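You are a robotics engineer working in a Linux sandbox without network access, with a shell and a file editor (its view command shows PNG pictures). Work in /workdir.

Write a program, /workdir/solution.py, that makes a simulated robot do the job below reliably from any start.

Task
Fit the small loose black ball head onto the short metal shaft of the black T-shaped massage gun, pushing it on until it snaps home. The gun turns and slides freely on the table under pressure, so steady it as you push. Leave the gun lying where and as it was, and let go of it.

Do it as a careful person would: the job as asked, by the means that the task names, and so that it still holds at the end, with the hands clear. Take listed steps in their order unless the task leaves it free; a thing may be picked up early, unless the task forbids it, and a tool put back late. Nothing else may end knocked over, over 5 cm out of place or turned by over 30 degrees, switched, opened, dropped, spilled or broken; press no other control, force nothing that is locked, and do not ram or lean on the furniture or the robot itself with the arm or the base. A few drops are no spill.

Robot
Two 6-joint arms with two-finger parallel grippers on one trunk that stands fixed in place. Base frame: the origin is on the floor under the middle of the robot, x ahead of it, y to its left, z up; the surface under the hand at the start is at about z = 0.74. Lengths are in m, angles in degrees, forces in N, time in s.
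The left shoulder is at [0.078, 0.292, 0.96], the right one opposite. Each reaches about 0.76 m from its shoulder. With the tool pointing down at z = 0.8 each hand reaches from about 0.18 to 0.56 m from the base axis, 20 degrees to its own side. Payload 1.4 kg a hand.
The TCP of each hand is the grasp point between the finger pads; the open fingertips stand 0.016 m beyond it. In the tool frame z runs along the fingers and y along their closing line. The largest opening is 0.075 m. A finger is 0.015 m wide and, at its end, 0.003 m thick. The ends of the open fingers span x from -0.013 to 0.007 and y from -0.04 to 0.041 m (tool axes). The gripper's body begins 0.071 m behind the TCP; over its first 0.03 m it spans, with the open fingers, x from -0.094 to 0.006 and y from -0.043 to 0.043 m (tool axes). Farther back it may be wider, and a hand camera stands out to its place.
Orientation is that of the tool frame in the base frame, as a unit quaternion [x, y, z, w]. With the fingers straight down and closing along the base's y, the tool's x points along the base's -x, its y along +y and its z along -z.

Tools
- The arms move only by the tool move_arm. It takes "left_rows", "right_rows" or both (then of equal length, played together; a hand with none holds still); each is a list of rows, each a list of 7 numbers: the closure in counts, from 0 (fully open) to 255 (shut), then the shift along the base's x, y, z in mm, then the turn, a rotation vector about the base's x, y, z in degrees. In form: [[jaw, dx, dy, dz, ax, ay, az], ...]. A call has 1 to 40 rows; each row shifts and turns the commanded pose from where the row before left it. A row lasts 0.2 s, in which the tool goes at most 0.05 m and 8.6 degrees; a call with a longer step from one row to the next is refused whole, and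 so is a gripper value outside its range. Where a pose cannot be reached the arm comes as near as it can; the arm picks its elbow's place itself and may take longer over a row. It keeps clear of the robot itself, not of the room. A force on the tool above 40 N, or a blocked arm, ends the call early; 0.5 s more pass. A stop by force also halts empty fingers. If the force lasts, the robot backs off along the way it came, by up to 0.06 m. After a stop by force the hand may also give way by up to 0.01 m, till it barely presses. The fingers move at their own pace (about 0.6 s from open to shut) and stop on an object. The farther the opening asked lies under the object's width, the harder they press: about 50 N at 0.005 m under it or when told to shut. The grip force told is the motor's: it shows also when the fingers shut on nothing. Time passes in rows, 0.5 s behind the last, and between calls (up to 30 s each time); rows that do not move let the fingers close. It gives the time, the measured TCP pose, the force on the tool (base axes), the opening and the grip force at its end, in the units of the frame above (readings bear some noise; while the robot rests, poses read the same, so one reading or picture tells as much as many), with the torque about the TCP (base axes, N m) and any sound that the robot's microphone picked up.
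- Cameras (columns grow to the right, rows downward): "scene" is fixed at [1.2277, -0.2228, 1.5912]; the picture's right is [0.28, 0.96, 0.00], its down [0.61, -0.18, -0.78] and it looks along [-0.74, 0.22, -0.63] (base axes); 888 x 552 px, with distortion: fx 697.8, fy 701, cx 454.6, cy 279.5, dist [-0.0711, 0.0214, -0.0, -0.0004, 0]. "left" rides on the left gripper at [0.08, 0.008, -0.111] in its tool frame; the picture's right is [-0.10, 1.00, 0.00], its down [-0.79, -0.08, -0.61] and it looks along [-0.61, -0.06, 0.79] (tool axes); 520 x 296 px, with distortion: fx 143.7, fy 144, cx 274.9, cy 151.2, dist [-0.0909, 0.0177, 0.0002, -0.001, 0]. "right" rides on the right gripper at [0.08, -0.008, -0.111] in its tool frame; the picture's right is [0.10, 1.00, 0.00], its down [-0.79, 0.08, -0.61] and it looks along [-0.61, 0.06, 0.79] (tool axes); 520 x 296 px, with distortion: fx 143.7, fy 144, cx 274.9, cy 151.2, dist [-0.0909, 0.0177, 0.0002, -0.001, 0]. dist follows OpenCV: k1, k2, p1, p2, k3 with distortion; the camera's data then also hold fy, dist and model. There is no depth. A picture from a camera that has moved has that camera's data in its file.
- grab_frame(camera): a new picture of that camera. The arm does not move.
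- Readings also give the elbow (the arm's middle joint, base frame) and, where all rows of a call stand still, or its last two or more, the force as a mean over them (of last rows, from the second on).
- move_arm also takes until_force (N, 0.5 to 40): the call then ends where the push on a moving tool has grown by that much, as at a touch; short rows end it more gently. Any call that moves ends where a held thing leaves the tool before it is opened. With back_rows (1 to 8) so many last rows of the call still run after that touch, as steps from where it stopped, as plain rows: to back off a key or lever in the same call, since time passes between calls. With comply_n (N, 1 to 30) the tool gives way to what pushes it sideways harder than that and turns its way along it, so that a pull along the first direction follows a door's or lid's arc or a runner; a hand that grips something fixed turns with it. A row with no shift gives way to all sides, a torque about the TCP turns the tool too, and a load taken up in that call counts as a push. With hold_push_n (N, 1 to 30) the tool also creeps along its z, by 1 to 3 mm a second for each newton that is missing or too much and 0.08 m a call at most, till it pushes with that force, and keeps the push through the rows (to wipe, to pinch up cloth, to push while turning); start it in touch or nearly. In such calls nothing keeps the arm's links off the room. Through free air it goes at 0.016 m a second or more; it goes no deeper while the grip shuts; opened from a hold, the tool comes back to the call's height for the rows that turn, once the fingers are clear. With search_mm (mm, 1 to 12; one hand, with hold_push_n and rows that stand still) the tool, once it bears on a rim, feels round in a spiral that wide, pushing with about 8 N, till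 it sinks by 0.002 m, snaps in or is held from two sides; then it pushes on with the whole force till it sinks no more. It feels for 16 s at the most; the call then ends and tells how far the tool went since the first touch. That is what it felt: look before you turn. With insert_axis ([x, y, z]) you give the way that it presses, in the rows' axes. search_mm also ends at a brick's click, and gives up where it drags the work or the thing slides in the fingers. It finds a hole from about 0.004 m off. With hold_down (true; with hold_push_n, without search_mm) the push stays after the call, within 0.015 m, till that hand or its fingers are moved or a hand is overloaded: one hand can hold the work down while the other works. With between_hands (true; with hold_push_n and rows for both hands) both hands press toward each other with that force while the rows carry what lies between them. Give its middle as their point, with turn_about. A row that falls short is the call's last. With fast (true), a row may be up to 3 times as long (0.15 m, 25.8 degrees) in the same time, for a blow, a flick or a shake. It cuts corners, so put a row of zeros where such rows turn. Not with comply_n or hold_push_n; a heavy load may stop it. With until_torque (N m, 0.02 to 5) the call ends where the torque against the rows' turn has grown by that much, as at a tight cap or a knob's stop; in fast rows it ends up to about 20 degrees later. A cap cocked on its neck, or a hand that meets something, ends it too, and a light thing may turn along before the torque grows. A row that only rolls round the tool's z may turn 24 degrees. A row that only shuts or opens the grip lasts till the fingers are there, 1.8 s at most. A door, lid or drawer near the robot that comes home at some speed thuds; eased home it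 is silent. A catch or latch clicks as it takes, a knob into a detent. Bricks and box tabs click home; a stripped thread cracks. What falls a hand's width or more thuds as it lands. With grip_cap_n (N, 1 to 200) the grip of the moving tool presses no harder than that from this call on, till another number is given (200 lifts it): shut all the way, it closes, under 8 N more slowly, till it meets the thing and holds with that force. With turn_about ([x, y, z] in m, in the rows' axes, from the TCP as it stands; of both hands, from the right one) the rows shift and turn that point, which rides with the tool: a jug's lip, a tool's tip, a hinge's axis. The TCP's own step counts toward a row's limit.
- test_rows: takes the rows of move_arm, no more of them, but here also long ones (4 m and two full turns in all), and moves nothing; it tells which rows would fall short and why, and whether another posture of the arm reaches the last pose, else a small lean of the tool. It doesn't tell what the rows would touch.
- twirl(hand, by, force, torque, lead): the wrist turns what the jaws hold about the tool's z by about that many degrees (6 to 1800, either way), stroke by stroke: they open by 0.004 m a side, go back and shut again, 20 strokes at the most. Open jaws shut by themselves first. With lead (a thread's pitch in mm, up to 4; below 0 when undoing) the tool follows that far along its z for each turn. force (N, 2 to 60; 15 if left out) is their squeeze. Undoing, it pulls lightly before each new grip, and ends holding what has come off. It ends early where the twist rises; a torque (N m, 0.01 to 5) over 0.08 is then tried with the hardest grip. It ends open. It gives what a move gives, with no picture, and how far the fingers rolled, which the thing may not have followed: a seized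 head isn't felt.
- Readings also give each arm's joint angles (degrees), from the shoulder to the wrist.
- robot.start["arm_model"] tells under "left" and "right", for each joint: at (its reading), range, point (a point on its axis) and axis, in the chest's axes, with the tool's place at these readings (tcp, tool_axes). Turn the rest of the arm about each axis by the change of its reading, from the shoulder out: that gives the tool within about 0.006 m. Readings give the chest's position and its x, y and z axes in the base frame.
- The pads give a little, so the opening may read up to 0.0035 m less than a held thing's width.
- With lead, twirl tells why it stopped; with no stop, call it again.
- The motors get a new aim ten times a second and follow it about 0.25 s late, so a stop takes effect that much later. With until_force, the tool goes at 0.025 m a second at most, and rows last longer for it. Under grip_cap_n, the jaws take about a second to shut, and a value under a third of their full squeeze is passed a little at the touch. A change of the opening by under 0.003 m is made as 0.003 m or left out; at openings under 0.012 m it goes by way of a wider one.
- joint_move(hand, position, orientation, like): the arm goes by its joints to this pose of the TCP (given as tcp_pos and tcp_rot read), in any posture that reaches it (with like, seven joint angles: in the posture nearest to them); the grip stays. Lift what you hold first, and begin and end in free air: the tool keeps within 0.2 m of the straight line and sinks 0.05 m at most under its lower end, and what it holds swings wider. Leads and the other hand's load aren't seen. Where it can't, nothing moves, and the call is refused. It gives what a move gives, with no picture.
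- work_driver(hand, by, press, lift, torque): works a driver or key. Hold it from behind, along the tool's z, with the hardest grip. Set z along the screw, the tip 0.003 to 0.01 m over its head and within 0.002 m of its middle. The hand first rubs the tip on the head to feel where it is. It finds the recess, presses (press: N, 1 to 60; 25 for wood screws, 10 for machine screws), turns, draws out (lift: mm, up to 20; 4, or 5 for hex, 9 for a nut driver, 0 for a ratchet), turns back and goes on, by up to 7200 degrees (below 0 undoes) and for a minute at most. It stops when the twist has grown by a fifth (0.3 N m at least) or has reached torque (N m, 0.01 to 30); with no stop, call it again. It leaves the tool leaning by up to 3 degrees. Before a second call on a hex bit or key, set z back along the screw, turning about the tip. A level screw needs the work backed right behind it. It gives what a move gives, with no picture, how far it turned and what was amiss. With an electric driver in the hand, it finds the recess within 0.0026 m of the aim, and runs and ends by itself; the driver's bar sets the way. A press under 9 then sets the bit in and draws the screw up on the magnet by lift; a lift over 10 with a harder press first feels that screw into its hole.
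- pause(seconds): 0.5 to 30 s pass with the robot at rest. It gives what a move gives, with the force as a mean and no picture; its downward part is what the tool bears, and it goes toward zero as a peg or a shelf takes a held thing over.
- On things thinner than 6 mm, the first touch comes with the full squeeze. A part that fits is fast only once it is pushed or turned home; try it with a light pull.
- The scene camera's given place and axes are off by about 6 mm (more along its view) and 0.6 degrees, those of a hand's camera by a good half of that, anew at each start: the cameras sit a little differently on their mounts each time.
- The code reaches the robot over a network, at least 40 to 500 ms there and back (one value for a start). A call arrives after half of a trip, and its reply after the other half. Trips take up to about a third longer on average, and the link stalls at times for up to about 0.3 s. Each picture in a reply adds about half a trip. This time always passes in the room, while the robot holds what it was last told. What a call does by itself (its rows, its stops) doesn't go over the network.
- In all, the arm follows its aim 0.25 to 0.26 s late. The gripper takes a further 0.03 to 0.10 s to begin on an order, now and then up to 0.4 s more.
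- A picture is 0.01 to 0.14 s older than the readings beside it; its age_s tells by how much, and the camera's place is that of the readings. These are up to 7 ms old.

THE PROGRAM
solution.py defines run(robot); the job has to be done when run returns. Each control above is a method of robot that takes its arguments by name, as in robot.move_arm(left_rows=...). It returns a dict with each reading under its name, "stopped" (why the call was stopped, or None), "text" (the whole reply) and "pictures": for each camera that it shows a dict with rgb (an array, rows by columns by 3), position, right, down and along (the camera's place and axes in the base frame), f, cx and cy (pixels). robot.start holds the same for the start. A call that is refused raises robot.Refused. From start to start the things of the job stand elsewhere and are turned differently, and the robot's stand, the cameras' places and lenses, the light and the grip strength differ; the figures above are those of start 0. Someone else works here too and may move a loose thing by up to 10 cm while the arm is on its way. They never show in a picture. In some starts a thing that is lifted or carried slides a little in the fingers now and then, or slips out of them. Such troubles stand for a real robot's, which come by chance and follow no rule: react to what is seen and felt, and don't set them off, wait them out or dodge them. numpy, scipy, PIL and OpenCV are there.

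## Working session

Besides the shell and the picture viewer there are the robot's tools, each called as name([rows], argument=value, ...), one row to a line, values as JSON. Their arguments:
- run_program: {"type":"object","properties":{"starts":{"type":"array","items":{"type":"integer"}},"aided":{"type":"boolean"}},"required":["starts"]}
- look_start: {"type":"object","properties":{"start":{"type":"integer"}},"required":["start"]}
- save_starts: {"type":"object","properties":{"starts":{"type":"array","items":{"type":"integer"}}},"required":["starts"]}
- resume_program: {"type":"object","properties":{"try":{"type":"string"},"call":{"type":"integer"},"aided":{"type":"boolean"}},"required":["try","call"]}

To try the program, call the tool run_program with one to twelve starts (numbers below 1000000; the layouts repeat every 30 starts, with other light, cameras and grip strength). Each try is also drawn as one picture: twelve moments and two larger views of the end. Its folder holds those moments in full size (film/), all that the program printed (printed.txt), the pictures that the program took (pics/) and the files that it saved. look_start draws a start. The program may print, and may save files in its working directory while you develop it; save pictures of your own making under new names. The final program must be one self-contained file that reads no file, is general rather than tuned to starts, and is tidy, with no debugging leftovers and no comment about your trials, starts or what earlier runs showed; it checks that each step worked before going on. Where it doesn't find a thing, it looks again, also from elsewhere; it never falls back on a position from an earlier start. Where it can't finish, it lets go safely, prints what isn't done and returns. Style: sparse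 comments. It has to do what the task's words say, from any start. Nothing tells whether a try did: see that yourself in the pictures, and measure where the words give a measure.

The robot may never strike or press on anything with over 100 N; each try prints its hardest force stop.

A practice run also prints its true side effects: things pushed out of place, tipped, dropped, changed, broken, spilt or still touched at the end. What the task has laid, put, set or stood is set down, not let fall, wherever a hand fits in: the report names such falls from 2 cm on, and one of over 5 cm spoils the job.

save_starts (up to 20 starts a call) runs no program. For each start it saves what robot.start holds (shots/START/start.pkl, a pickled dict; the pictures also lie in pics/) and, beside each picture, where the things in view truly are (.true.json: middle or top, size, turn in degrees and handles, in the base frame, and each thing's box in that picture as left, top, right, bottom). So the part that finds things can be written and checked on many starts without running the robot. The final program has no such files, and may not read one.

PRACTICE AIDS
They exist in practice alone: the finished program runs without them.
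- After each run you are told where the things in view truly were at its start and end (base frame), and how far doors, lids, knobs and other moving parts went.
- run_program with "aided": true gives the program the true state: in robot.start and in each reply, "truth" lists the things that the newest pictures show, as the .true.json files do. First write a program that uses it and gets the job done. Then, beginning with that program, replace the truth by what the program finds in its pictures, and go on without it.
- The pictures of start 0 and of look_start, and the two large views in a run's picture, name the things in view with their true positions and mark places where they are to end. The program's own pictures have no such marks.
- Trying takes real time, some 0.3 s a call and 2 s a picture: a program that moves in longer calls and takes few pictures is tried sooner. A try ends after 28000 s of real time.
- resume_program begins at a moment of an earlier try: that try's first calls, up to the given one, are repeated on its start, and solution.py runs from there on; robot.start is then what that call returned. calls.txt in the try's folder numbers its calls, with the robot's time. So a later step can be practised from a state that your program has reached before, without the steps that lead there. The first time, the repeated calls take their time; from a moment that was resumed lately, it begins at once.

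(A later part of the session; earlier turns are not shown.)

run_program(starts=[125,126,127,128,129,130,131,132,133,134], aided=false)

```text
start 125: the program ran to its end; ended at 136 s after 77 calls; force stops 0; side effects: none; picture: runs/054_start125/film.png
truly, at the start (base frame, m): massage gun middle [0.403, 0.117, 0.76], turned 59.0 degrees; ball head middle [0.42, -0.11, 0.755], turned -90.0 degrees; inner tier steel tube middle [0.617, 0.502, 0.951], turned -164.0 degrees; panel sleeve middle [0.616, 0.506, 0.951], turned -164.0 degrees; flat side panel middle [0.665, 0.219, 0.74], its own corners [[0.559, 0.277, 0.74], [0.557, 0.165, 0.74], [0.772, 0.161, 0.74], [0.774, 0.273, 0.74]], 100% lying open; inner tier side panel middle [0.616, 0.506, 0.85], its own corners [[0.6, 0.56, 0.758], [0.632, 0.452, 0.758], [0.632, 0.452, 0.942], [0.6, 0.56, 0.942]], 5% lying open; flask cup middle [0.608, -0.365, 0.972], turned -70.0 degrees; mate cup middle [0.608, -0.267, 0.788], turned -90.0 degrees; vacuum flask middle [0.608, -0.365, 0.857], turned -70.0 degrees; panel sleeve middle [0.616, 0.506, 0.748], turned -164.0 degrees; flat side panel middle [0.726, 0.211, 0.741], its own corners [[0.622, 0.273, 0.741], [0.615, 0.162, 0.741], [0.83, 0.148, 0.74], [0.837, 0.26, 0.74]], 100% lying open; phone middle [0.697, -0.12, 0.79], turned -130.0 degrees
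truly, at the end (base frame, m): massage gun middle [0.403, 0.117, 0.76], turned 59.0 degrees; ball head middle [0.401, 0.205, 0.761], turned -82.0 degrees; flat side panel middle [0.665, 0.219, 0.74], its own corners [[0.559, 0.277, 0.74], [0.557, 0.165, 0.74], [0.772, 0.161, 0.74], [0.774, 0.273, 0.74]], 100% lying open; inner tier side panel middle [0.616, 0.506, 0.85], its own corners [[0.6, 0.56, 0.758], [0.632, 0.452, 0.758], [0.632, 0.452, 0.942], [0.6, 0.56, 0.942]], 5% lying open; inner tier steel tube middle [0.617, 0.502, 0.748], turned -164.0 degrees; panel sleeve middle [0.616, 0.506, 0.748], turned -164.0 degrees; inner tier steel tube middle [0.617, 0.502, 0.951], turned -164.0 degrees; panel sleeve middle [0.616, 0.506, 0.951], turned -164.0 degrees; flat side panel middle [0.726, 0.211, 0.741], its own corners [[0.622, 0.273, 0.741], [0.615, 0.162, 0.741], [0.83, 0.148, 0.74], [0.837, 0.26, 0.74]], 100% lying open; phone middle [0.697, -0.12, 0.79], turned -130.0 degrees; loose steel tube middle [0.779, 0.003, 0.745], turned -90.0 degrees; mate cup middle [0.608, -0.267, 0.788], turned -90.0 degrees
truly, parts that move: carton lid turns from 0 (shut) to 170 (open) degrees: -0 at the start, -0 to -0 on the way, -0 at the end

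start 126: the program ran to its end; ended at 125 s after 110 calls; force stops 0; side effects: none; picture: runs/054_start126/film.png
truly, at the start (base frame, m): massage gun middle [0.405, 0.123, 0.76], turned -107.0 degrees; ball head middle [0.47, -0.06, 0.755], turned -90.0 degrees; mate cup middle [0.658, -0.217, 0.788], turned -90.0 degrees; flask cup middle [0.658, -0.315, 0.972], turned -70.0 degrees; vacuum flask middle [0.658, -0.315, 0.857], turned -70.0 degrees
truly, at the end (base frame, m): massage gun middle [0.404, 0.122, 0.76], turned -107.0 degrees; ball head middle [0.427, 0.037, 0.761], turned -83.0 degrees; mate cup middle [0.658, -0.217, 0.788], turned -90.0 degrees; phone middle [0.747, -0.07, 0.79], turned -130.0 degrees; flat side panel middle [0.715, 0.269, 0.74], its own corners [[0.608, 0.327, 0.74], [0.607, 0.215, 0.74], [0.821, 0.211, 0.74], [0.823, 0.323, 0.74]], 100% lying open; vacuum flask middle [0.658, -0.315, 0.857], turned -70.0 degrees; flask cup middle [0.658, -0.315, 0.972], turned -70.0 degrees; flat side panel middle [0.776, 0.261, 0.741], its own corners [[0.672, 0.323, 0.741], [0.665, 0.212, 0.741], [0.88, 0.199, 0.74], [0.887, 0.31, 0.74]], 100% lying open; carton lid middle [0.833, -0.138, 0.795], turned to -0.0 degrees (shut 0.0, open 170.0); loose steel tube middle [0.829, 0.054, 0.745], turned -90.0 degrees; green carton middle [0.833, -0.138, 0.767], turned -129.0 degrees; loose steel tube middle [0.841, 0.028, 0.745], turned -92.0 degrees; pen middle [0.65, -0.41, 0.745], turned -30.0 degrees; loose steel tube middle [0.875, 0.008, 0.745], turned -92.0 degrees; loose steel tube middle [0.87, 0.04, 0.745], turned -92.0 degrees; black case middle [0.795, -0.316, 0.767], turned -130.0 degrees
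truly, parts that move: carton lid turns from 0 (shut) to 170 (open) degrees: -0 at the start, -0 to -0 on the way, -0 at the end

start 127: the program ran to its end; ended at 133 s after 81 calls; force stops 0; side effects: none; picture: runs/054_start127/film.png
truly, at the start (base frame, m): massage gun middle [0.358, 0.146, 0.76], turned 167.0 degrees; ball head middle [0.42, -0.06, 0.755], turned -90.0 degrees; mate cup middle [0.608, -0.217, 0.788], turned -90.0 degrees; flask cup middle [0.608, -0.315, 0.972], turned -70.0 degrees; vacuum flask middle [0.608, -0.315, 0.857], turned -70.0 degrees; phone middle [0.697, -0.07, 0.79], turned -130.0 degrees
truly, at the end (base frame, m): massage gun middle [0.36, 0.146, 0.76], turned 167.0 degrees; ball head middle [0.277, 0.117, 0.761], turned -66.0 degrees; mate cup middle [0.608, -0.217, 0.788], turned -90.0 degrees; flat side panel middle [0.665, 0.269, 0.74], its own corners [[0.558, 0.327, 0.74], [0.557, 0.215, 0.74], [0.771, 0.211, 0.74], [0.773, 0.323, 0.74]], 100% lying open; vacuum flask middle [0.608, -0.315, 0.857], turned -70.0 degrees; flask cup middle [0.608, -0.315, 0.972], turned -70.0 degrees; phone middle [0.697, -0.07, 0.79], turned -130.0 degrees; flat side panel middle [0.726, 0.261, 0.741], its own corners [[0.622, 0.323, 0.741], [0.615, 0.212, 0.741], [0.83, 0.199, 0.74], [0.837, 0.31, 0.74]], 100% lying open
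truly, parts that move: carton lid turns from 0 (shut) to 170 (open) degrees: -0 at the start, -0 to -0 on the way, -0 at the end

start 128: the program ran to its end; ended at 232 s after 136 calls; force stops 0; side effects: none; picture: runs/054_start128/film.png
truly, at the start (base frame, m): massage gun middle [0.57, 0.1, 0.76], turned -109.0 degrees; ball head middle [0.42, -0.06, 0.755], turned -90.0 degrees; flask cup middle [0.608, -0.315, 0.972], turned -70.0 degrees; mate cup middle [0.608, -0.217, 0.788], turned -90.0 degrees; vacuum flask middle [0.608, -0.315, 0.857], turned -70.0 degrees
truly, at the end (base frame, m): massage gun middle [0.482, 0.085, 0.76], turned -109.0 degrees; ball head middle [0.503, 0.0, 0.761], turned -90.0 degrees; mate cup middle [0.608, -0.217, 0.788], turned -90.0 degrees; flat side panel middle [0.665, 0.269, 0.74], its own corners [[0.558, 0.327, 0.74], [0.557, 0.215, 0.74], [0.771, 0.211, 0.74], [0.773, 0.323, 0.74]], 100% lying open; phone middle [0.697, -0.07, 0.79], turned -130.0 degrees; flat side panel middle [0.726, 0.261, 0.741], its own corners [[0.622, 0.323, 0.741], [0.615, 0.212, 0.741], [0.83, 0.199, 0.74], [0.837, 0.31, 0.74]], 100% lying open; loose steel tube middle [0.779, 0.054, 0.745], turned -90.0 degrees; vacuum flask middle [0.608, -0.315, 0.857], turned -70.0 degrees; loose steel tube middle [0.791, 0.028, 0.745], turned -92.0 degrees; loose steel tube middle [0.82, 0.04, 0.745], turned -92.0 degrees; flask cup middle [0.608, -0.315, 0.972], turned -70.0 degrees; loose steel tube middle [0.825, 0.008, 0.745], turned -92.0 degrees; carton lid middle [0.783, -0.138, 0.795], turned to -0.0 degrees (shut 0.0, open 170.0); green carton middle [0.783, -0.138, 0.767], turned -129.0 degrees; pen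 middle [0.6, -0.41, 0.745], turned -30.0 degrees; black case middle [0.745, -0.316, 0.767], turned -130.0 degrees
truly, parts that move: carton lid turns from 0 (shut) to 170 (open) degrees: -0 at the start, -0 to -0 on the way, -0 at the end

start 129: the program ran to its end; ended at 133 s after 116 calls; force stops 0; side effects: none; picture: runs/054_start129/film.png
truly, at the start (base frame, m): massage gun middle [0.475, 0.121, 0.76], turned -110.0 degrees; ball head middle [0.42, -0.06, 0.755], turned -90.0 degrees; mate cup middle [0.608, -0.217, 0.788], turned -90.0 degrees; flask cup middle [0.608, -0.315, 0.972], turned -70.0 degrees; vacuum flask middle [0.608, -0.315, 0.857], turned -70.0 degrees; phone middle [0.697, -0.07, 0.79], turned -130.0 degrees; pen middle [0.6, -0.41, 0.745], turned -30.0 degrees
truly, at the end (base frame, m): massage gun middle [0.474, 0.119, 0.76], turned -109.0 degrees; ball head middle [0.494, 0.033, 0.761], turned -86.0 degrees; flat side panel middle [0.665, 0.269, 0.74], its own corners [[0.559, 0.327, 0.74], [0.557, 0.215, 0.74], [0.772, 0.211, 0.74], [0.774, 0.323, 0.74]], 100% lying open; mate cup middle [0.608, -0.217, 0.788], turned -90.0 degrees; phone middle [0.697, -0.07, 0.79], turned -130.0 degrees; flat side panel middle [0.726, 0.261, 0.741], its own corners [[0.622, 0.323, 0.741], [0.615, 0.212, 0.741], [0.83, 0.198, 0.74], [0.837, 0.31, 0.74]], 100% lying open; vacuum flask middle [0.608, -0.315, 0.857], turned -70.0 degrees; flask cup middle [0.608, -0.315, 0.972], turned -70.0 degrees; carton lid middle [0.783, -0.138, 0.795], turned to -0.0 degrees (shut 0.0, open 170.0); loose steel tube middle [0.779, 0.053, 0.745], turned -90.0 degrees; green carton middle [0.783, -0.138, 0.767],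 turned -130.0 degrees; loose steel tube middle [0.791, 0.028, 0.745], turned -92.0 degrees; inner tier side panel middle [0.616, 0.556, 0.85], its own corners [[0.6, 0.61, 0.758], [0.632, 0.502, 0.758], [0.632, 0.502, 0.942], [0.6, 0.61, 0.942]], 5% lying open; loose steel tube middle [0.82, 0.04, 0.745], turned -92.0 degrees; inner tier steel tube middle [0.617, 0.552, 0.951], turned -164.0 degrees; black case middle [0.745, -0.316, 0.767], turned -130.0 degrees
truly, parts that move: carton lid turns from 0 (shut) to 170 (open) degrees: -0 at the start, -0 to -0 on the way, -0 at the end

start 130: the program ran to its end; ended at 2165 s after 1601 calls; force stops 0; side effects: none; picture: runs/054_start130/film.png
truly, at the start (base frame, m): massage gun middle [0.412, 0.183, 0.76], turned 13.0 degrees; ball head middle [0.37, -0.06, 0.755], turned -90.0 degrees; flat side panel middle [0.615, 0.269, 0.74], its own corners [[0.509, 0.327, 0.74], [0.507, 0.215, 0.74], [0.722, 0.211, 0.74], [0.724, 0.323, 0.74]], 100% lying open; mate cup middle [0.558, -0.217, 0.788], turned -90.0 degrees; inner tier steel tube middle [0.567, 0.552, 0.951], turned -164.0 degrees; panel sleeve middle [0.566, 0.556, 0.951], turned -164.0 degrees; inner tier side panel middle [0.566, 0.556, 0.85], its own corners [[0.55, 0.61, 0.758], [0.582, 0.502, 0.758], [0.582, 0.502, 0.942], [0.55, 0.61, 0.942]], 5% lying open; flask cup middle [0.558, -0.315, 0.972], turned -70.0 degrees; phone middle [0.647, -0.07, 0.79], turned -130.0 degrees; vacuum flask middle [0.558, -0.315, 0.857], turned -70.0 degrees; flat side panel middle [0.676, 0.261, 0.741], its own corners [[0.572, 0.323, 0.741], [0.565, 0.212, 0.741], [0.78, 0.198, 0.74], [0.787, 0.31, 0.74]], 100% lying open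; panel sleeve middle [0.566, 0.556, 0.748], turned -164.0 degrees
truly, at the end (base frame, m): massage gun middle [0.406, 0.257, 0.76], turned 13.0 degrees; ball head middle [0.365, -0.051, 0.754], turned -116.0 degrees; vacuum flask middle [0.558, -0.315, 0.857], turned -70.0 degrees; mate cup middle [0.569, -0.204, 0.788], turned -112.0 degrees; flask cup middle [0.558, -0.315, 0.972], turned -70.0 degrees; pen middle [0.55, -0.41, 0.745], turned -30.0 degrees; black case middle [0.695, -0.316, 0.767], turned -130.0 degrees; phone middle [0.647, -0.07, 0.79], turned -130.0 degrees; carton lid middle [0.733, -0.138, 0.795], turned to -0.0 degrees (shut 0.0, open 170.0); green carton middle [0.733, -0.138, 0.767], turned -130.0 degrees; parts tray middle [0.47, -0.57, 0.757], turned -10.0 degrees; instruction leaflet middle [0.796, -0.236, 0.794], its own corners [[0.831, -0.109, 0.804], [0.678, -0.294, 0.806], [0.763, -0.363, 0.8], [0.913, -0.178, 0.779]], 100% lying open; cracker box middle [0.725, -0.52, 0.754], turned -65.0 degrees; flat side panel middle [0.615, 0.269, 0.74], its own corners [[0.509, 0.327, 0.74], [0.507, 0.215, 0.74], [0.722, 0.211, 0.74], [0.724, 0.323, 0.74]], 100% lying open; tea pack middle [0.898, -0.345, 0.784], turned -132.0 degrees; flat side panel middle [0.676, 0.261, 0.741], its own corners [[0.572, 0.323, 0.741], [0.565, 0.212, 0.741], [0.78, 0.198, 0.74], [0.787, 0.31, 0.74]], 100% lying open
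truly, parts that move: carton lid turns from 0 (shut) to 170 (open) degrees: -0 at the start, -0 to -0 on the way, -0 at the end
Not done: the ball head is not fitted (the ball does not go onto the shaft).

start 131: the program ran to its end; ended at 84 s after 69 calls; force stops 0; side effects: none; picture: runs/054_start131/film.png
truly, at the start (base frame, m): massage gun middle [0.468, 0.181, 0.76], turned 66.0 degrees; ball head middle [0.42, -0.06, 0.755], turned -90.0 degrees; flat side panel middle [0.665, 0.269, 0.74], its own corners [[0.559, 0.327, 0.74], [0.557, 0.215, 0.74], [0.772, 0.211, 0.74], [0.774, 0.323, 0.74]], 100% lying open; flask cup middle [0.608, -0.315, 0.972], turned -70.0 degrees; mate cup middle [0.608, -0.217, 0.788], turned -90.0 degrees; inner tier steel tube middle [0.617, 0.552, 0.951], turned -164.0 degrees; panel sleeve middle [0.616, 0.556, 0.951], turned -164.0 degrees
truly, at the end (base frame, m): massage gun middle [0.468, 0.181, 0.76], turned 66.0 degrees; ball head middle [0.456, 0.268, 0.761], turned -48.0 degrees; flat side panel middle [0.665, 0.269, 0.74], its own corners [[0.559, 0.327, 0.74], [0.557, 0.215, 0.74], [0.772, 0.211, 0.74], [0.774, 0.323, 0.74]], 100% lying open; inner tier side panel middle [0.616, 0.556, 0.85], its own corners [[0.6, 0.61, 0.758], [0.632, 0.502, 0.758], [0.632, 0.502, 0.942], [0.6, 0.61, 0.942]], 5% lying open; inner tier steel tube middle [0.617, 0.552, 0.748], turned -164.0 degrees; panel sleeve middle [0.616, 0.556, 0.748], turned -164.0 degrees; inner tier steel tube middle [0.617, 0.552, 0.951], turned -164.0 degrees; panel sleeve middle [0.616, 0.556, 0.951], turned -164.0 degrees; flat side panel middle [0.726, 0.261, 0.741], its own corners [[0.622, 0.323, 0.741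], [0.615, 0.212, 0.741], [0.83, 0.198, 0.74], [0.837, 0.31, 0.74]], 100% lying open; phone middle [0.697, -0.07, 0.79], turned -130.0 degrees; loose steel tube middle [0.779, 0.053, 0.745], turned -90.0 degrees; middle tier side panel middle [0.568, 0.721, 0.85], its own corners [[0.552, 0.775, 0.758], [0.584, 0.667, 0.758], [0.584, 0.667, 0.942], [0.552, 0.775, 0.942]], 6% lying open; middle tier steel tube middle [0.569, 0.717, 0.748], turned -164.0 degrees; panel sleeve middle [0.568, 0.721, 0.748], turned -164.0 degrees; mate cup middle [0.608, -0.217, 0.788], turned -90.0 degrees; middle tier steel tube middle [0.569, 0.717, 0.951], turned -164.0 degrees
truly, parts that move: carton lid turns from 0 (shut) to 170 (open) degrees: -0 at the start, -0 to -0 on the way, -0 at the end

start 132: the program ran to its end; ended at 80 s after 66 calls; force stops 0; side effects: none; picture: runs/054_start132/film.png
truly, at the start (base frame, m): massage gun middle [0.391, 0.183, 0.76], turned 178.0 degrees; ball head middle [0.42, -0.06, 0.755], turned -90.0 degrees; mate cup middle [0.608, -0.217, 0.788], turned -90.0 degrees; flask cup middle [0.608, -0.315, 0.972], turned -70.0 degrees; vacuum flask middle [0.608, -0.315, 0.857], turned -70.0 degrees
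truly, at the end (base frame, m): massage gun middle [0.391, 0.183, 0.76], turned 175.0 degrees; ball head middle [0.313, 0.142, 0.761], turned -65.0 degrees; flat side panel middle [0.665, 0.269, 0.74], its own corners [[0.559, 0.327, 0.74], [0.557, 0.215, 0.74], [0.772, 0.211, 0.74], [0.774, 0.323, 0.74]], 100% lying open; flat side panel middle [0.726, 0.261, 0.741], its own corners [[0.622, 0.323, 0.741], [0.615, 0.212, 0.741], [0.83, 0.198, 0.74], [0.837, 0.31, 0.74]], 100% lying open; mate cup middle [0.608, -0.217, 0.788], turned -90.0 degrees; phone middle [0.697, -0.07, 0.79], turned -130.0 degrees; inner tier side panel middle [0.616, 0.556, 0.85], its own corners [[0.6, 0.61, 0.758], [0.632, 0.502, 0.758], [0.632, 0.502, 0.942], [0.6, 0.61, 0.942]], 5% lying open; loose steel tube middle [0.779, 0.053, 0.745], turned -90.0 degrees
truly, parts that move: carton lid turns from 0 (shut) to 170 (open) degrees: -0 at the start, -0 to -0 on the way, -0 at the end

start 133: the program ran to its end; ended at 88 s after 68 calls; force stops 0; side effects: none; picture: runs/054_start133/film.png
truly, at the start (base frame, m): massage gun middle [0.343, 0.124, 0.76], turned -116.0 degrees; ball head middle [0.37, -0.11, 0.755], turned -90.0 degrees; flask cup middle [0.558, -0.365, 0.972], turned -70.0 degrees; mate cup middle [0.558, -0.267, 0.788], turned -90.0 degrees; flat side panel middle [0.615, 0.219, 0.74], its own corners [[0.509, 0.277, 0.74], [0.507, 0.165, 0.74], [0.722, 0.161, 0.74], [0.724, 0.273, 0.74]], 100% lying open; inner tier steel tube middle [0.567, 0.502, 0.951], turned -164.0 degrees; panel sleeve middle [0.566, 0.506, 0.951], turned -164.0 degrees
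truly, at the end (base frame, m): massage gun middle [0.344, 0.125, 0.76], turned -116.0 degrees; ball head middle [0.353, 0.038, 0.761], turned -117.0 degrees; phone middle [0.647, -0.12, 0.79], turned -130.0 degrees; flat side panel middle [0.615, 0.219, 0.74], its own corners [[0.509, 0.277, 0.74], [0.507, 0.165, 0.74], [0.722, 0.161, 0.74], [0.724, 0.273, 0.74]], 100% lying open; mate cup middle [0.558, -0.267, 0.788], turned -90.0 degrees; loose steel tube middle [0.729, 0.003, 0.745], turned -90.0 degrees; flat side panel middle [0.676, 0.211, 0.741], its own corners [[0.572, 0.273, 0.741], [0.565, 0.162, 0.741], [0.78, 0.148, 0.74], [0.787, 0.26, 0.74]], 100% lying open; loose steel tube middle [0.741, -0.022, 0.745], turned -92.0 degrees; carton lid middle [0.733, -0.188, 0.795], turned to -0.0 degrees (shut 0.0, open 170.0); loose steel tube middle [0.77, -0.01, 0.745], turned -92.0 degrees; green carton middle [0.733, -0.188, 0.767], turned -130.0 degrees; loose steel tube middle [0.775, -0.042, 0.745], turned -92.0 degrees; inner tier side panel middle [0.566, 0.506, 0.85], its own corners [[0.55, 0.56, 0.758], [0.582, 0.452, 0.758], [0.582, 0.452, 0.942], [0.55, 0.56, 0.942]], 5% lying open; vacuum flask middle [0.558, -0.365, 0.857], turned -70.0 degrees; inner tier steel tube middle [0.567, 0.502, 0.951], turned -164.0 degrees; inner tier steel tube middle [0.567, 0.502, 0.748], turned -164.0 degrees
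truly, parts that move: carton lid turns from 0 (shut) to 170 (open) degrees: -0 at the start, -0 to -0 on the way, -0 at the end

start 134: the program ran to its end; ended at 335 s after 211 calls; force stops 0; side effects: none; picture: runs/054_start134/film.png
truly, at the start (base frame, m): massage gun middle [0.369, 0.115, 0.76], turned -62.0 degrees; ball head middle [0.42, -0.06, 0.755], turned -90.0 degrees; mate cup middle [0.608, -0.217, 0.788], turned -90.0 degrees; flask cup middle [0.608, -0.315, 0.972], turned -70.0 degrees; vacuum flask middle [0.608, -0.315, 0.857], turned -70.0 degrees; flat side panel middle [0.665, 0.269, 0.74], its own corners [[0.559, 0.327, 0.74], [0.557, 0.215, 0.74], [0.772, 0.211, 0.74], [0.774, 0.323, 0.74]], 100% lying open; inner tier steel tube middle [0.617, 0.552, 0.951], turned -164.0 degrees; panel sleeve middle [0.616, 0.556, 0.951], turned -164.0 degrees; inner tier side panel middle [0.616, 0.556, 0.85], its own corners [[0.6, 0.61, 0.758], [0.632, 0.502, 0.758], [0.632, 0.502, 0.942], [0.6, 0.61, 0.942]], 5% lying open; phone middle [0.697, -0.07, 0.79], turned -130.0 degrees; flat side panel middle [0.726, 0.261, 0.741], its own corners [[0.622, 0.323, 0.741], [0.615, 0.212, 0.741], [0.83, 0.198, 0.74], [0.837, 0.31, 0.74]], 100% lying open; inner tier steel tube middle [0.617, 0.552, 0.748], turned -164.0 degrees; panel sleeve middle [0.616, 0.556, 0.748], turned -164.0 degrees
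truly, at the end (base frame, m): massage gun middle [0.37, 0.113, 0.76], turned -62.0 degrees; ball head middle [0.447, 0.069, 0.761], turned -82.0 degrees; mate cup middle [0.608, -0.217, 0.788], turned -90.0 degrees; phone middle [0.697, -0.07, 0.79], turned -130.0 degrees; flat side panel middle [0.665, 0.269, 0.74], its own corners [[0.559, 0.327, 0.74], [0.557, 0.215, 0.74], [0.772, 0.211, 0.74], [0.774, 0.323, 0.74]], 100% lying open; vacuum flask middle [0.608, -0.315, 0.857], turned -70.0 degrees; flat side panel middle [0.726, 0.261, 0.741], its own corners [[0.622, 0.323, 0.741], [0.615, 0.212, 0.741], [0.83, 0.198, 0.74], [0.837, 0.31, 0.74]], 100% lying open; flask cup middle [0.608, -0.315, 0.972], turned -70.0 degrees; inner tier side panel middle [0.616, 0.556, 0.85], its own corners [[0.6, 0.61, 0.758], [0.632, 0.502, 0.758], [0.632, 0.502, 0.942], [0.6, 0.61, 0.942]], 5% lying open; loose steel tube middle [0.779, 0.053, 0.745], turned -90.0 degrees; carton lid middle [0.783, -0.138, 0.795], turned to -0.0 degrees (shut 0.0, open 170.0); loose steel tube middle [0.791, 0.028, 0.745], turned -92.0 degrees; inner tier steel tube middle [0.617, 0.552, 0.748], turned -164.0 degrees; panel sleeve middle [0.616, 0.556, 0.748], turned -164.0 degrees; green carton middle [0.783, -0.138, 0.767], turned -130.0 degrees
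truly, parts that move: carton lid turns from 0 (shut) to 170 (open) degrees: -0 at the start, -0 to -0 on the way, -0 at the end
```

View /workdir/runs/054_start130/film.png

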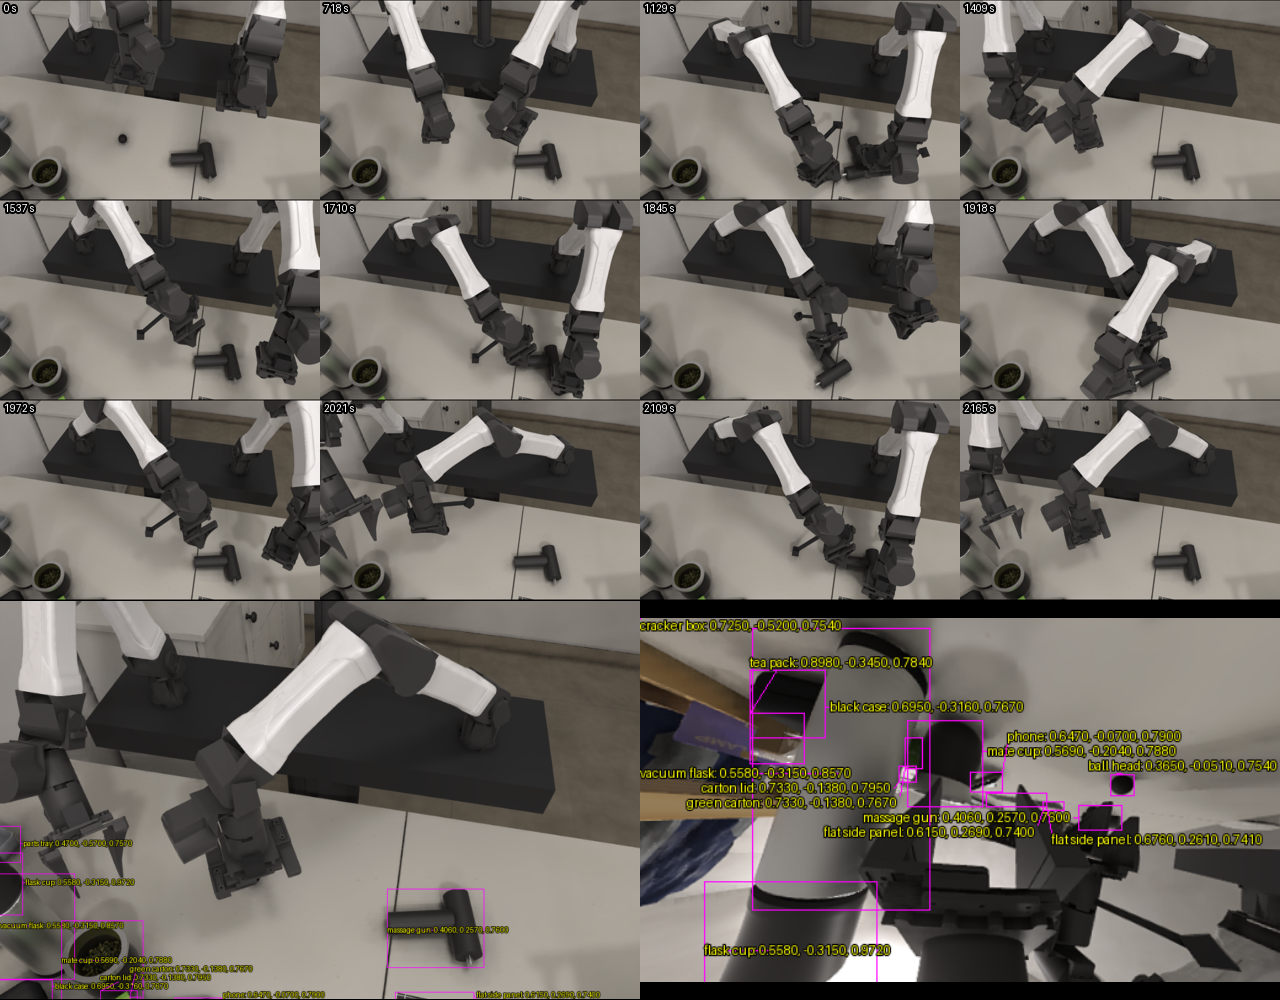

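```bash
cd /workdir; ls runs/054_start130 runs/054_start130/film; ls runs/054_start130/pics | head -70 | tr '\n' ' '; head -5 runs/054_start130/calls.txt; cat runs/054_start130/pics/$(ls runs/054_start130/pics | grep json | sed -n 8p) | head -c 700; cat dev/t17.py
```

```text
runs/054_start130:
calls.txt
film
film.png
pics
printed.txt
solution.py

runs/054_start130/film:
00_0s.png
01_718s.png
02_1129s.png
03_1409s.png
04_1537s.png
05_1710s.png
06_1845s.png
07_1918s.png
08_1972s.png
09_2021s.png
10_2109s.png
11_2165s.png
000_left.json 000_left.png 000_right.json 000_right.png 000_scene.json 000_scene.png 004_left.json 004_left.png 005_right.json 005_right.png 006_scene.json 006_scene.png 007_scene.json 007_scene.png 008_scene.json 008_scene.png 011_left.json 011_left.png 014_left.json 014_left.png 017_left.json 017_left.png 022_left.json 022_left.png 029_left.json 029_left.png 040_left.json 040_left.png 044_left.json 044_left.png 048_left.json 048_left.png 049_scene.json 049_scene.png 054_right.json 054_right.png 056_scene.json 056_scene.png 059_right.json 059_right.png 061_right.json 061_right.png 065_right.json 065_right.png 069_right.json 069_right.png 071_right.json 071_right.png 074_right.json 074_right.png 075_scene.json 075_scene.png 078_right.json 078_right.png 079_scene.json 079_scene.png 081_right.json 081_right.png 082_scene.json 082_scene.png 084_right.json 084_right.png 085_scene.json 085_scene.png 089_scene.json 089_scene.png 090_scene.json 090_scene.png 096_left.json 096_left.png 1 11.6 s move_arm
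2 14.6 s move_arm
3 14.8 s grab_frame
4 15.8 s grab_frame
5 16.7 s grab_frame
{"position": [0.7718, 0.1562, 1.479], "right": [-0.1841, 0.9829, 0.0], "down": [0.7606, 0.1425, -0.6333], "along": [-0.6225, -0.1166, -0.7739], "f": 689.0, "cx": 454.6, "cy": 279.5, "fy": 692.2, "dist": [-0.0711, 0.0214, -0.0, -0.0004, 0], "model": "radial", "age_s": 0.084}import pickle,numpy as np,cv2,sys
ims=[]
for run in sys.argv[1:]:
    st,EV=pickle.load(open(f'runs/{run}/events.pkl','rb'))
    ps=[a for name,a,T,n,g in EV if name=='see' and n>0]
    ims+=[cv2.resize(a[1]['rgb'],(520,296),interpolation=cv2.INTER_AREA) for a in ps]
    ims+=[np.zeros_like(ims[0])]*(-len(ims)%3)
cv2.imwrite('dev/v.png',np.vstack([np.hstack(ims[i:i+3]) for i in range(0,len(ims),3)])[...,::-1])
```

```bash
cd /workdir; cat > dev/pp.py <<'EOF'
import cv2,numpy as np,sys,glob,os
run=sys.argv[1]; a,b=map(int,sys.argv[2:4]); ims=[]
for f in sorted(glob.glob(f'/workdir/runs/{run}/pics/*.png'),key=lambda f:int(os.path.basename(f).split('_')[0])):
    n=int(os.path.basename(f).split('_')[0])
    if a<=n<=b:
        im=cv2.resize(cv2.imread(f),(520,296),interpolation=cv2.INTER_AREA); cv2.putText(im,os.path.basename(f),(5,18),0,.6,(0,255,255),1); ims.append(im)
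ims+=[np.zeros_like(ims[0])]*(-len(ims)%3)
cv2.imwrite('/workdir/dev/v.png',np.vstack([np.hstack(ims[i:i+3]) for i in range(0,len(ims),3)]))
EOF
python dev/pp.py 054_start130 8 56; sed -n 1,60p runs/054_start130/calls.txt | awk '{printf "%s:%s ",$1,substr($4,1,1)}'
```

```text
1:m 2:m 3:g 4:g 5:g 6:g 7:g 8:m 9:g 10:m 11:m 12:g 13:m 14:g 15:m 16:m 17:m 18:g 19:m 20:m 21:m 22:m 23:m 24:g 25:m 26:m 27:m 28:m 29:m 30:m 31:m 32:m 33:g 34:m 35:m 36:g 37:m 38:m 39:g 40:g 41:m 42:m 43:g 44:m 45:g 46:m 47:g 48:m 49:g 50:m 51:m 52:g 53:m 54:m 55:g 56:m 57:g 58:m 59:g 60:g 
```

View /workdir/dev/v.png

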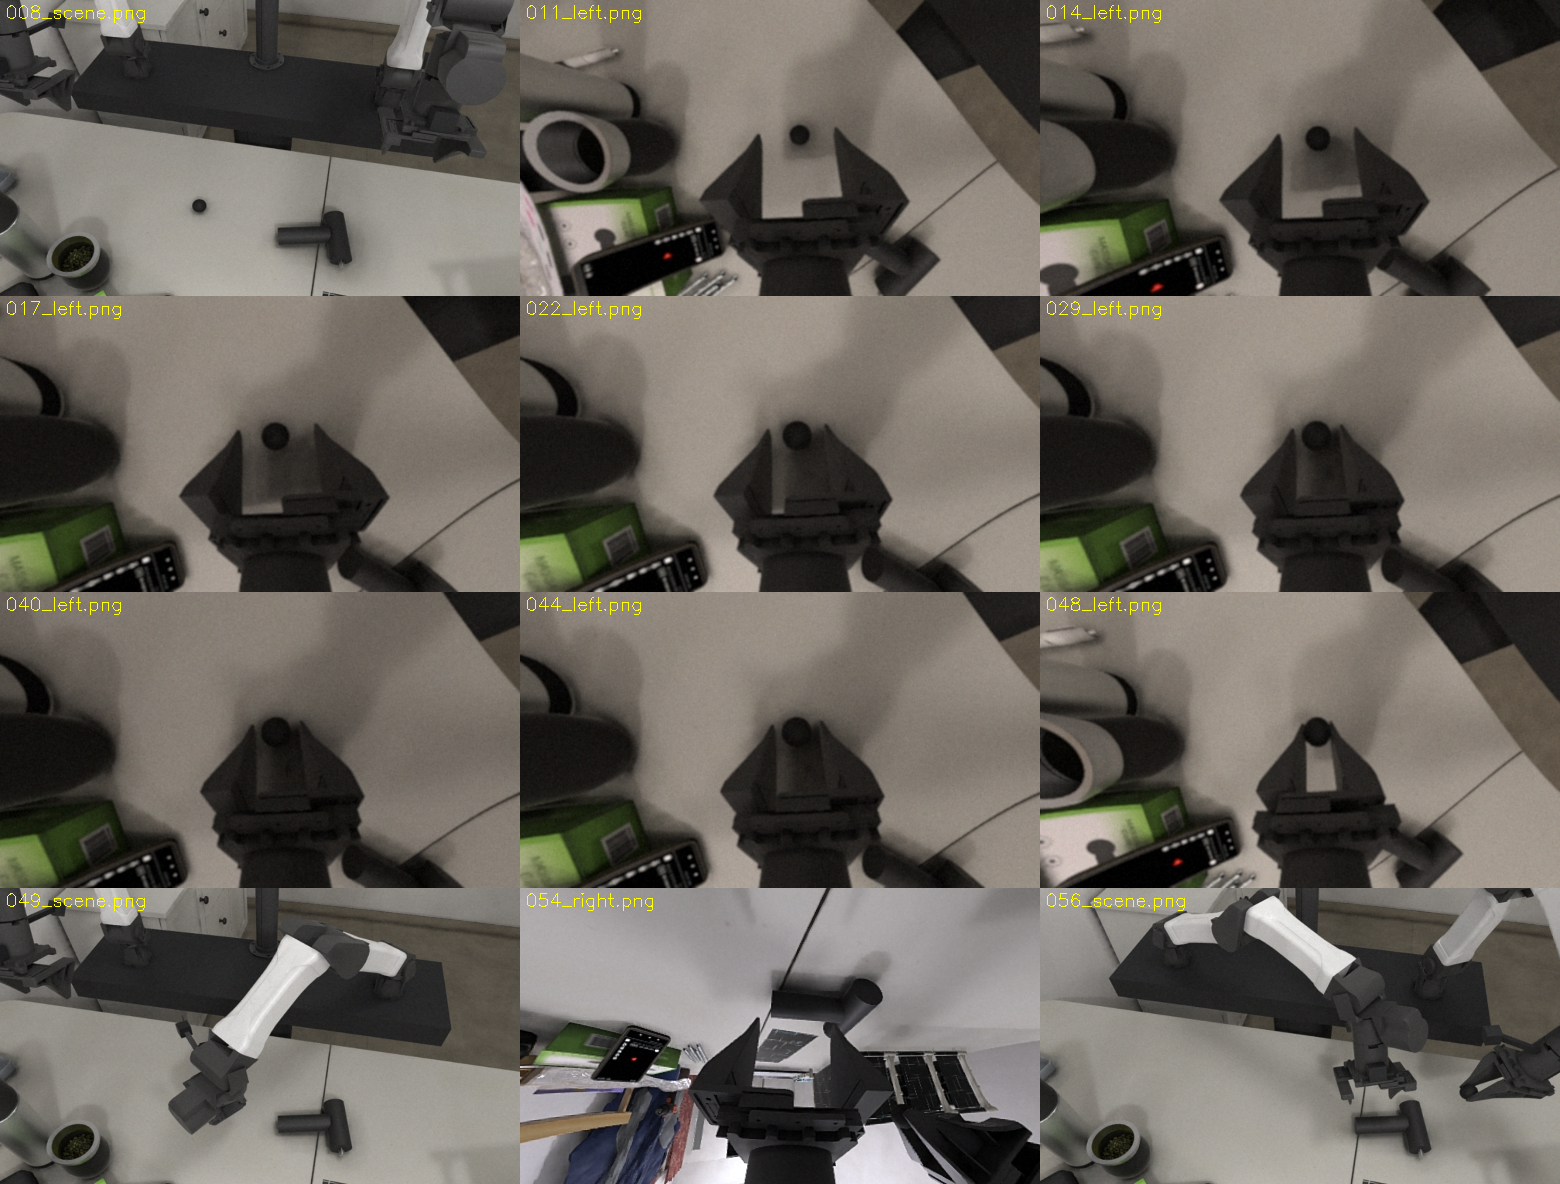

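```bash
cd /workdir; cat > solution.py <<'EOF'
def run(robot):
    r=robot.grab_frame(camera='scene'); r2=robot.grab_frame(camera='left')
    print({t['name']:(t['centre'],t['tilt']) for t in r2['truth']+r['truth'] if t['name'] in('ball head','massage gun')},[r[k] for k in('left_tcp_pos','left_joint angles','left_wrist_force','left_finger_gap')])
EOF
for n in 022 029 040 044; do cat runs/054_start130/pics/${n}_left.json | cut -c1-140; echo; done
```

```text
{"position": [0.3478, -0.0724, 0.899], "right": [-0.6948, 0.7174, -0.0512], "down": [0.7007, 0.6912, 0.1769], "along": [0.1623, 0.087, -0.98

{"position": [0.3467, -0.0733, 0.8961], "right": [-0.6948, 0.7176, -0.0488], "down": [0.6992, 0.6897, 0.1881], "along": [0.1686, 0.0966, -0.

{"position": [0.3461, -0.0727, 0.8948], "right": [-0.691, 0.7212, -0.0507], "down": [0.7021, 0.6861, 0.1904], "along": [0.1721, 0.096, -0.98

{"position": [0.3466, -0.073, 0.8952], "right": [-0.6916, 0.7204, -0.051], "down": [0.7015, 0.6868, 0.1903], "along": [0.1721, 0.0959, -0.98
```

resume_program(try="054_start130", call=24, aided=true)

```text
start 130: the program crashed; ended at 48 s after 2 calls; force stops 0; side effects: none; picture: runs/055_start130/film.png
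truly, at the start (base frame, m): massage gun middle [0.412, 0.183, 0.76], turned 13.0 degrees; ball head middle [0.37, -0.06, 0.755], turned -90.0 degrees; flat side panel middle [0.615, 0.269, 0.74], its own corners [[0.509, 0.327, 0.74], [0.507, 0.215, 0.74], [0.722, 0.211, 0.74], [0.724, 0.323, 0.74]], 100% lying open; mate cup middle [0.558, -0.217, 0.788], turned -90.0 degrees; inner tier steel tube middle [0.567, 0.552, 0.951], turned -164.0 degrees; panel sleeve middle [0.566, 0.556, 0.951], turned -164.0 degrees; inner tier side panel middle [0.566, 0.556, 0.85], its own corners [[0.55, 0.61, 0.758], [0.582, 0.502, 0.758], [0.582, 0.502, 0.942], [0.55, 0.61, 0.942]], 5% lying open; flask cup middle [0.558, -0.315, 0.972], turned -70.0 degrees; phone middle [0.647, -0.07, 0.79], turned -130.0 degrees; vacuum flask middle [0.558, -0.315, 0.857], turned -70.0 degrees; flat side panel middle [0.676, 0.261, 0.741], its own corners [[0.572, 0.323, 0.741], [0.565, 0.212, 0.741], [0.78, 0.198, 0.74], [0.787, 0.31, 0.74]], 100% lying open; panel sleeve middle [0.566, 0.556, 0.748], turned -164.0 degrees
truly, at the end (base frame, m): massage gun middle [0.412, 0.183, 0.76], turned 13.0 degrees; ball head middle [0.37, -0.06, 0.755], turned -90.0 degrees; flask cup middle [0.558, -0.315, 0.972], turned -70.0 degrees; mate cup middle [0.558, -0.217, 0.788], turned -90.0 degrees; vacuum flask middle [0.558, -0.315, 0.857], turned -70.0 degrees; phone middle [0.647, -0.07, 0.79], turned -130.0 degrees; pen middle [0.55, -0.41, 0.745], turned -30.0 degrees; green carton middle [0.733, -0.138, 0.767], turned -130.0 degrees; carton lid middle [0.733, -0.138, 0.795], turned to -0.0 degrees (shut 0.0, open 170.0); loose steel tube middle [0.729, 0.053, 0.745], turned -90.0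 degrees; loose steel tube middle [0.741, 0.028, 0.745], turned -92.0 degrees; parts tray middle [0.47, -0.57, 0.757], turned -10.0 degrees; flat side panel middle [0.615, 0.269, 0.74], its own corners [[0.509, 0.327, 0.74], [0.507, 0.215, 0.74], [0.722, 0.211, 0.74], [0.724, 0.323, 0.74]], 100% lying open; loose steel tube middle [0.775, 0.008, 0.745], turned -92.0 degrees; loose steel tube middle [0.77, 0.04, 0.745], turned -92.0 degrees; black case middle [0.695, -0.316, 0.767], turned -130.0 degrees
truly, parts that move: carton lid turns from 0 (shut) to 170 (open) degrees: -0 at the start, -0 to -0 on the way, -0 at the end
Traceback (most recent call last):
  File "solution.py", line 3, in run
    print({t['name']:(t['centre'],t['tilt']) for t in r2['truth']+r['truth'] if t['name'] in('ball head','massage gun')},[r[k] for k in('left_tcp_pos','left_joint angles','left_wrist_force','left_finger_gap')])
                                                                                                                          ~^^^
KeyError: 'left_tcp_pos'
```

resume_program(try="054_start130", call=36, aided=true)

```text
start 130: the program crashed; ended at 65 s after 2 calls; force stops 0; side effects: none; picture: runs/056_start130/film.png
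truly, at the start (base frame, m): massage gun middle [0.412, 0.183, 0.76], turned 13.0 degrees; ball head middle [0.37, -0.06, 0.755], turned -90.0 degrees; flat side panel middle [0.615, 0.269, 0.74], its own corners [[0.509, 0.327, 0.74], [0.507, 0.215, 0.74], [0.722, 0.211, 0.74], [0.724, 0.323, 0.74]], 100% lying open; mate cup middle [0.558, -0.217, 0.788], turned -90.0 degrees; inner tier steel tube middle [0.567, 0.552, 0.951], turned -164.0 degrees; panel sleeve middle [0.566, 0.556, 0.951], turned -164.0 degrees; inner tier side panel middle [0.566, 0.556, 0.85], its own corners [[0.55, 0.61, 0.758], [0.582, 0.502, 0.758], [0.582, 0.502, 0.942], [0.55, 0.61, 0.942]], 5% lying open; flask cup middle [0.558, -0.315, 0.972], turned -70.0 degrees; phone middle [0.647, -0.07, 0.79], turned -130.0 degrees; vacuum flask middle [0.558, -0.315, 0.857], turned -70.0 degrees; flat side panel middle [0.676, 0.261, 0.741], its own corners [[0.572, 0.323, 0.741], [0.565, 0.212, 0.741], [0.78, 0.198, 0.74], [0.787, 0.31, 0.74]], 100% lying open; panel sleeve middle [0.566, 0.556, 0.748], turned -164.0 degrees
truly, at the end (base frame, m): massage gun middle [0.412, 0.183, 0.76], turned 13.0 degrees; ball head middle [0.37, -0.06, 0.755], turned -90.0 degrees; flask cup middle [0.558, -0.315, 0.972], turned -70.0 degrees; mate cup middle [0.558, -0.217, 0.788], turned -90.0 degrees; vacuum flask middle [0.558, -0.315, 0.857], turned -70.0 degrees; phone middle [0.647, -0.07, 0.79], turned -130.0 degrees; pen middle [0.55, -0.41, 0.745], turned -30.0 degrees; green carton middle [0.733, -0.138, 0.767], turned -130.0 degrees; carton lid middle [0.733, -0.138, 0.795], turned to -0.0 degrees (shut 0.0, open 170.0); loose steel tube middle [0.729, 0.053, 0.745], turned -90.0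 degrees; loose steel tube middle [0.741, 0.028, 0.745], turned -92.0 degrees; parts tray middle [0.47, -0.57, 0.757], turned -10.0 degrees; flat side panel middle [0.615, 0.269, 0.74], its own corners [[0.509, 0.327, 0.74], [0.507, 0.215, 0.74], [0.722, 0.211, 0.74], [0.724, 0.323, 0.74]], 100% lying open; loose steel tube middle [0.775, 0.008, 0.745], turned -92.0 degrees; loose steel tube middle [0.77, 0.04, 0.745], turned -92.0 degrees; black case middle [0.695, -0.316, 0.767], turned -130.0 degrees
truly, parts that move: carton lid turns from 0 (shut) to 170 (open) degrees: -0 at the start, -0 to -0 on the way, -0 at the end
Traceback (most recent call last):
  File "solution.py", line 3, in run
    print({t['name']:(t['centre'],t['tilt']) for t in r2['truth']+r['truth'] if t['name'] in('ball head','massage gun')},[r[k] for k in('left_tcp_pos','left_joint angles','left_wrist_force','left_finger_gap')])
                                                                                                                          ~^^^
KeyError: 'left_tcp_pos'
```

resume_program(try="054_start130", call=39, aided=true)

```text
start 130: the program crashed; ended at 69 s after 2 calls; force stops 0; side effects: gun head is still touched; picture: runs/057_start130/film.png
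truly, at the start (base frame, m): massage gun middle [0.412, 0.183, 0.76], turned 13.0 degrees; ball head middle [0.37, -0.06, 0.755], turned -90.0 degrees; flat side panel middle [0.615, 0.269, 0.74], its own corners [[0.509, 0.327, 0.74], [0.507, 0.215, 0.74], [0.722, 0.211, 0.74], [0.724, 0.323, 0.74]], 100% lying open; mate cup middle [0.558, -0.217, 0.788], turned -90.0 degrees; inner tier steel tube middle [0.567, 0.552, 0.951], turned -164.0 degrees; panel sleeve middle [0.566, 0.556, 0.951], turned -164.0 degrees; inner tier side panel middle [0.566, 0.556, 0.85], its own corners [[0.55, 0.61, 0.758], [0.582, 0.502, 0.758], [0.582, 0.502, 0.942], [0.55, 0.61, 0.942]], 5% lying open; flask cup middle [0.558, -0.315, 0.972], turned -70.0 degrees; phone middle [0.647, -0.07, 0.79], turned -130.0 degrees; vacuum flask middle [0.558, -0.315, 0.857], turned -70.0 degrees; flat side panel middle [0.676, 0.261, 0.741], its own corners [[0.572, 0.323, 0.741], [0.565, 0.212, 0.741], [0.78, 0.198, 0.74], [0.787, 0.31, 0.74]], 100% lying open; panel sleeve middle [0.566, 0.556, 0.748], turned -164.0 degrees
truly, at the end (base frame, m): massage gun middle [0.412, 0.183, 0.76], turned 13.0 degrees; ball head middle [0.367, -0.058, 0.803], turned -90.0 degrees; flask cup middle [0.558, -0.315, 0.972], turned -70.0 degrees; mate cup middle [0.558, -0.217, 0.788], turned -90.0 degrees; vacuum flask middle [0.558, -0.315, 0.857], turned -70.0 degrees; phone middle [0.647, -0.07, 0.79], turned -130.0 degrees; pen middle [0.55, -0.41, 0.745], turned -30.0 degrees; carton lid middle [0.733, -0.138, 0.795], turned to -0.0 degrees (shut 0.0, open 170.0); green carton middle [0.733, -0.138, 0.767], turned -130.0 degrees; loose steel tube middle [0.729, 0.053, 0.745], turned -90.0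 degrees; loose steel tube middle [0.741, 0.028, 0.745], turned -92.0 degrees; parts tray middle [0.47, -0.57, 0.757], turned -10.0 degrees; flat side panel middle [0.615, 0.269, 0.74], its own corners [[0.509, 0.327, 0.74], [0.507, 0.215, 0.74], [0.722, 0.211, 0.74], [0.724, 0.323, 0.74]], 100% lying open; loose steel tube middle [0.775, 0.008, 0.745], turned -92.0 degrees; loose steel tube middle [0.77, 0.04, 0.745], turned -92.0 degrees; black case middle [0.695, -0.316, 0.767], turned -130.0 degrees
truly, parts that move: carton lid turns from 0 (shut) to 170 (open) degrees: -0 at the start, -0 to -0 on the way, -0 at the end
Traceback (most recent call last):
  File "solution.py", line 3, in run
    print({t['name']:(t['centre'],t['tilt']) for t in r2['truth']+r['truth'] if t['name'] in('ball head','massage gun')},[r[k] for k in('left_tcp_pos','left_joint angles','left_wrist_force','left_finger_gap')])
                                                                                                                          ~^^^
KeyError: 'left_tcp_pos'
```

```bash
cd /workdir; python dev/pp.py 054_start130 59 112; sed -n 60,200p runs/054_start130/calls.txt | awk '{printf "%s:%s ",$1,substr($4,1,1)}'
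```

```text
60:g 61:m 62:m 63:g 64:g 65:m 66:g 67:g 68:m 69:g 70:g 71:m 72:m 73:m 74:g 75:g 76:m 77:m 78:m 79:g 80:m 81:m 82:m 83:m 84:m 85:m 86:m 87:g 88:g 89:g 90:g 91:m 92:m 93:g 94:m 95:g 96:m 97:g 98:m 99:m 100:g 101:m 102:m 103:m 104:g 105:m 106:m 107:g 108:g 109:m 110:m 111:m 112:g 113:m 114:m 115:g 116:m 117:m 118:g 119:m 120:g 121:m 122:g 123:g 124:g 125:m 126:g 127:m 128:m 129:g 130:g 131:g 132:m 133:m 134:m 135:g 136:g 137:m 138:g 139:g 140:m 141:g 142:g 143:m 144:g 145:g 146:m 147:g 148:g 149:m 150:g 151:g 152:m 153:g 154:g 155:g 156:m 157:g 158:g 159:m 160:m 161:m 162:g 163:g 164:m 165:m 166:g 167:g 168:m 169:g 170:g 171:m 172:g 173:g 174:m 175:g 176:g 177:m 178:m 179:m 180:g 181:g 182:g 183:m 184:g 185:g 186:g 187:m 188:m 189:m 190:g 191:g 192:m 193:m 194:g 195:g 196:m 197:g 198:g 199:m 200:g 
```

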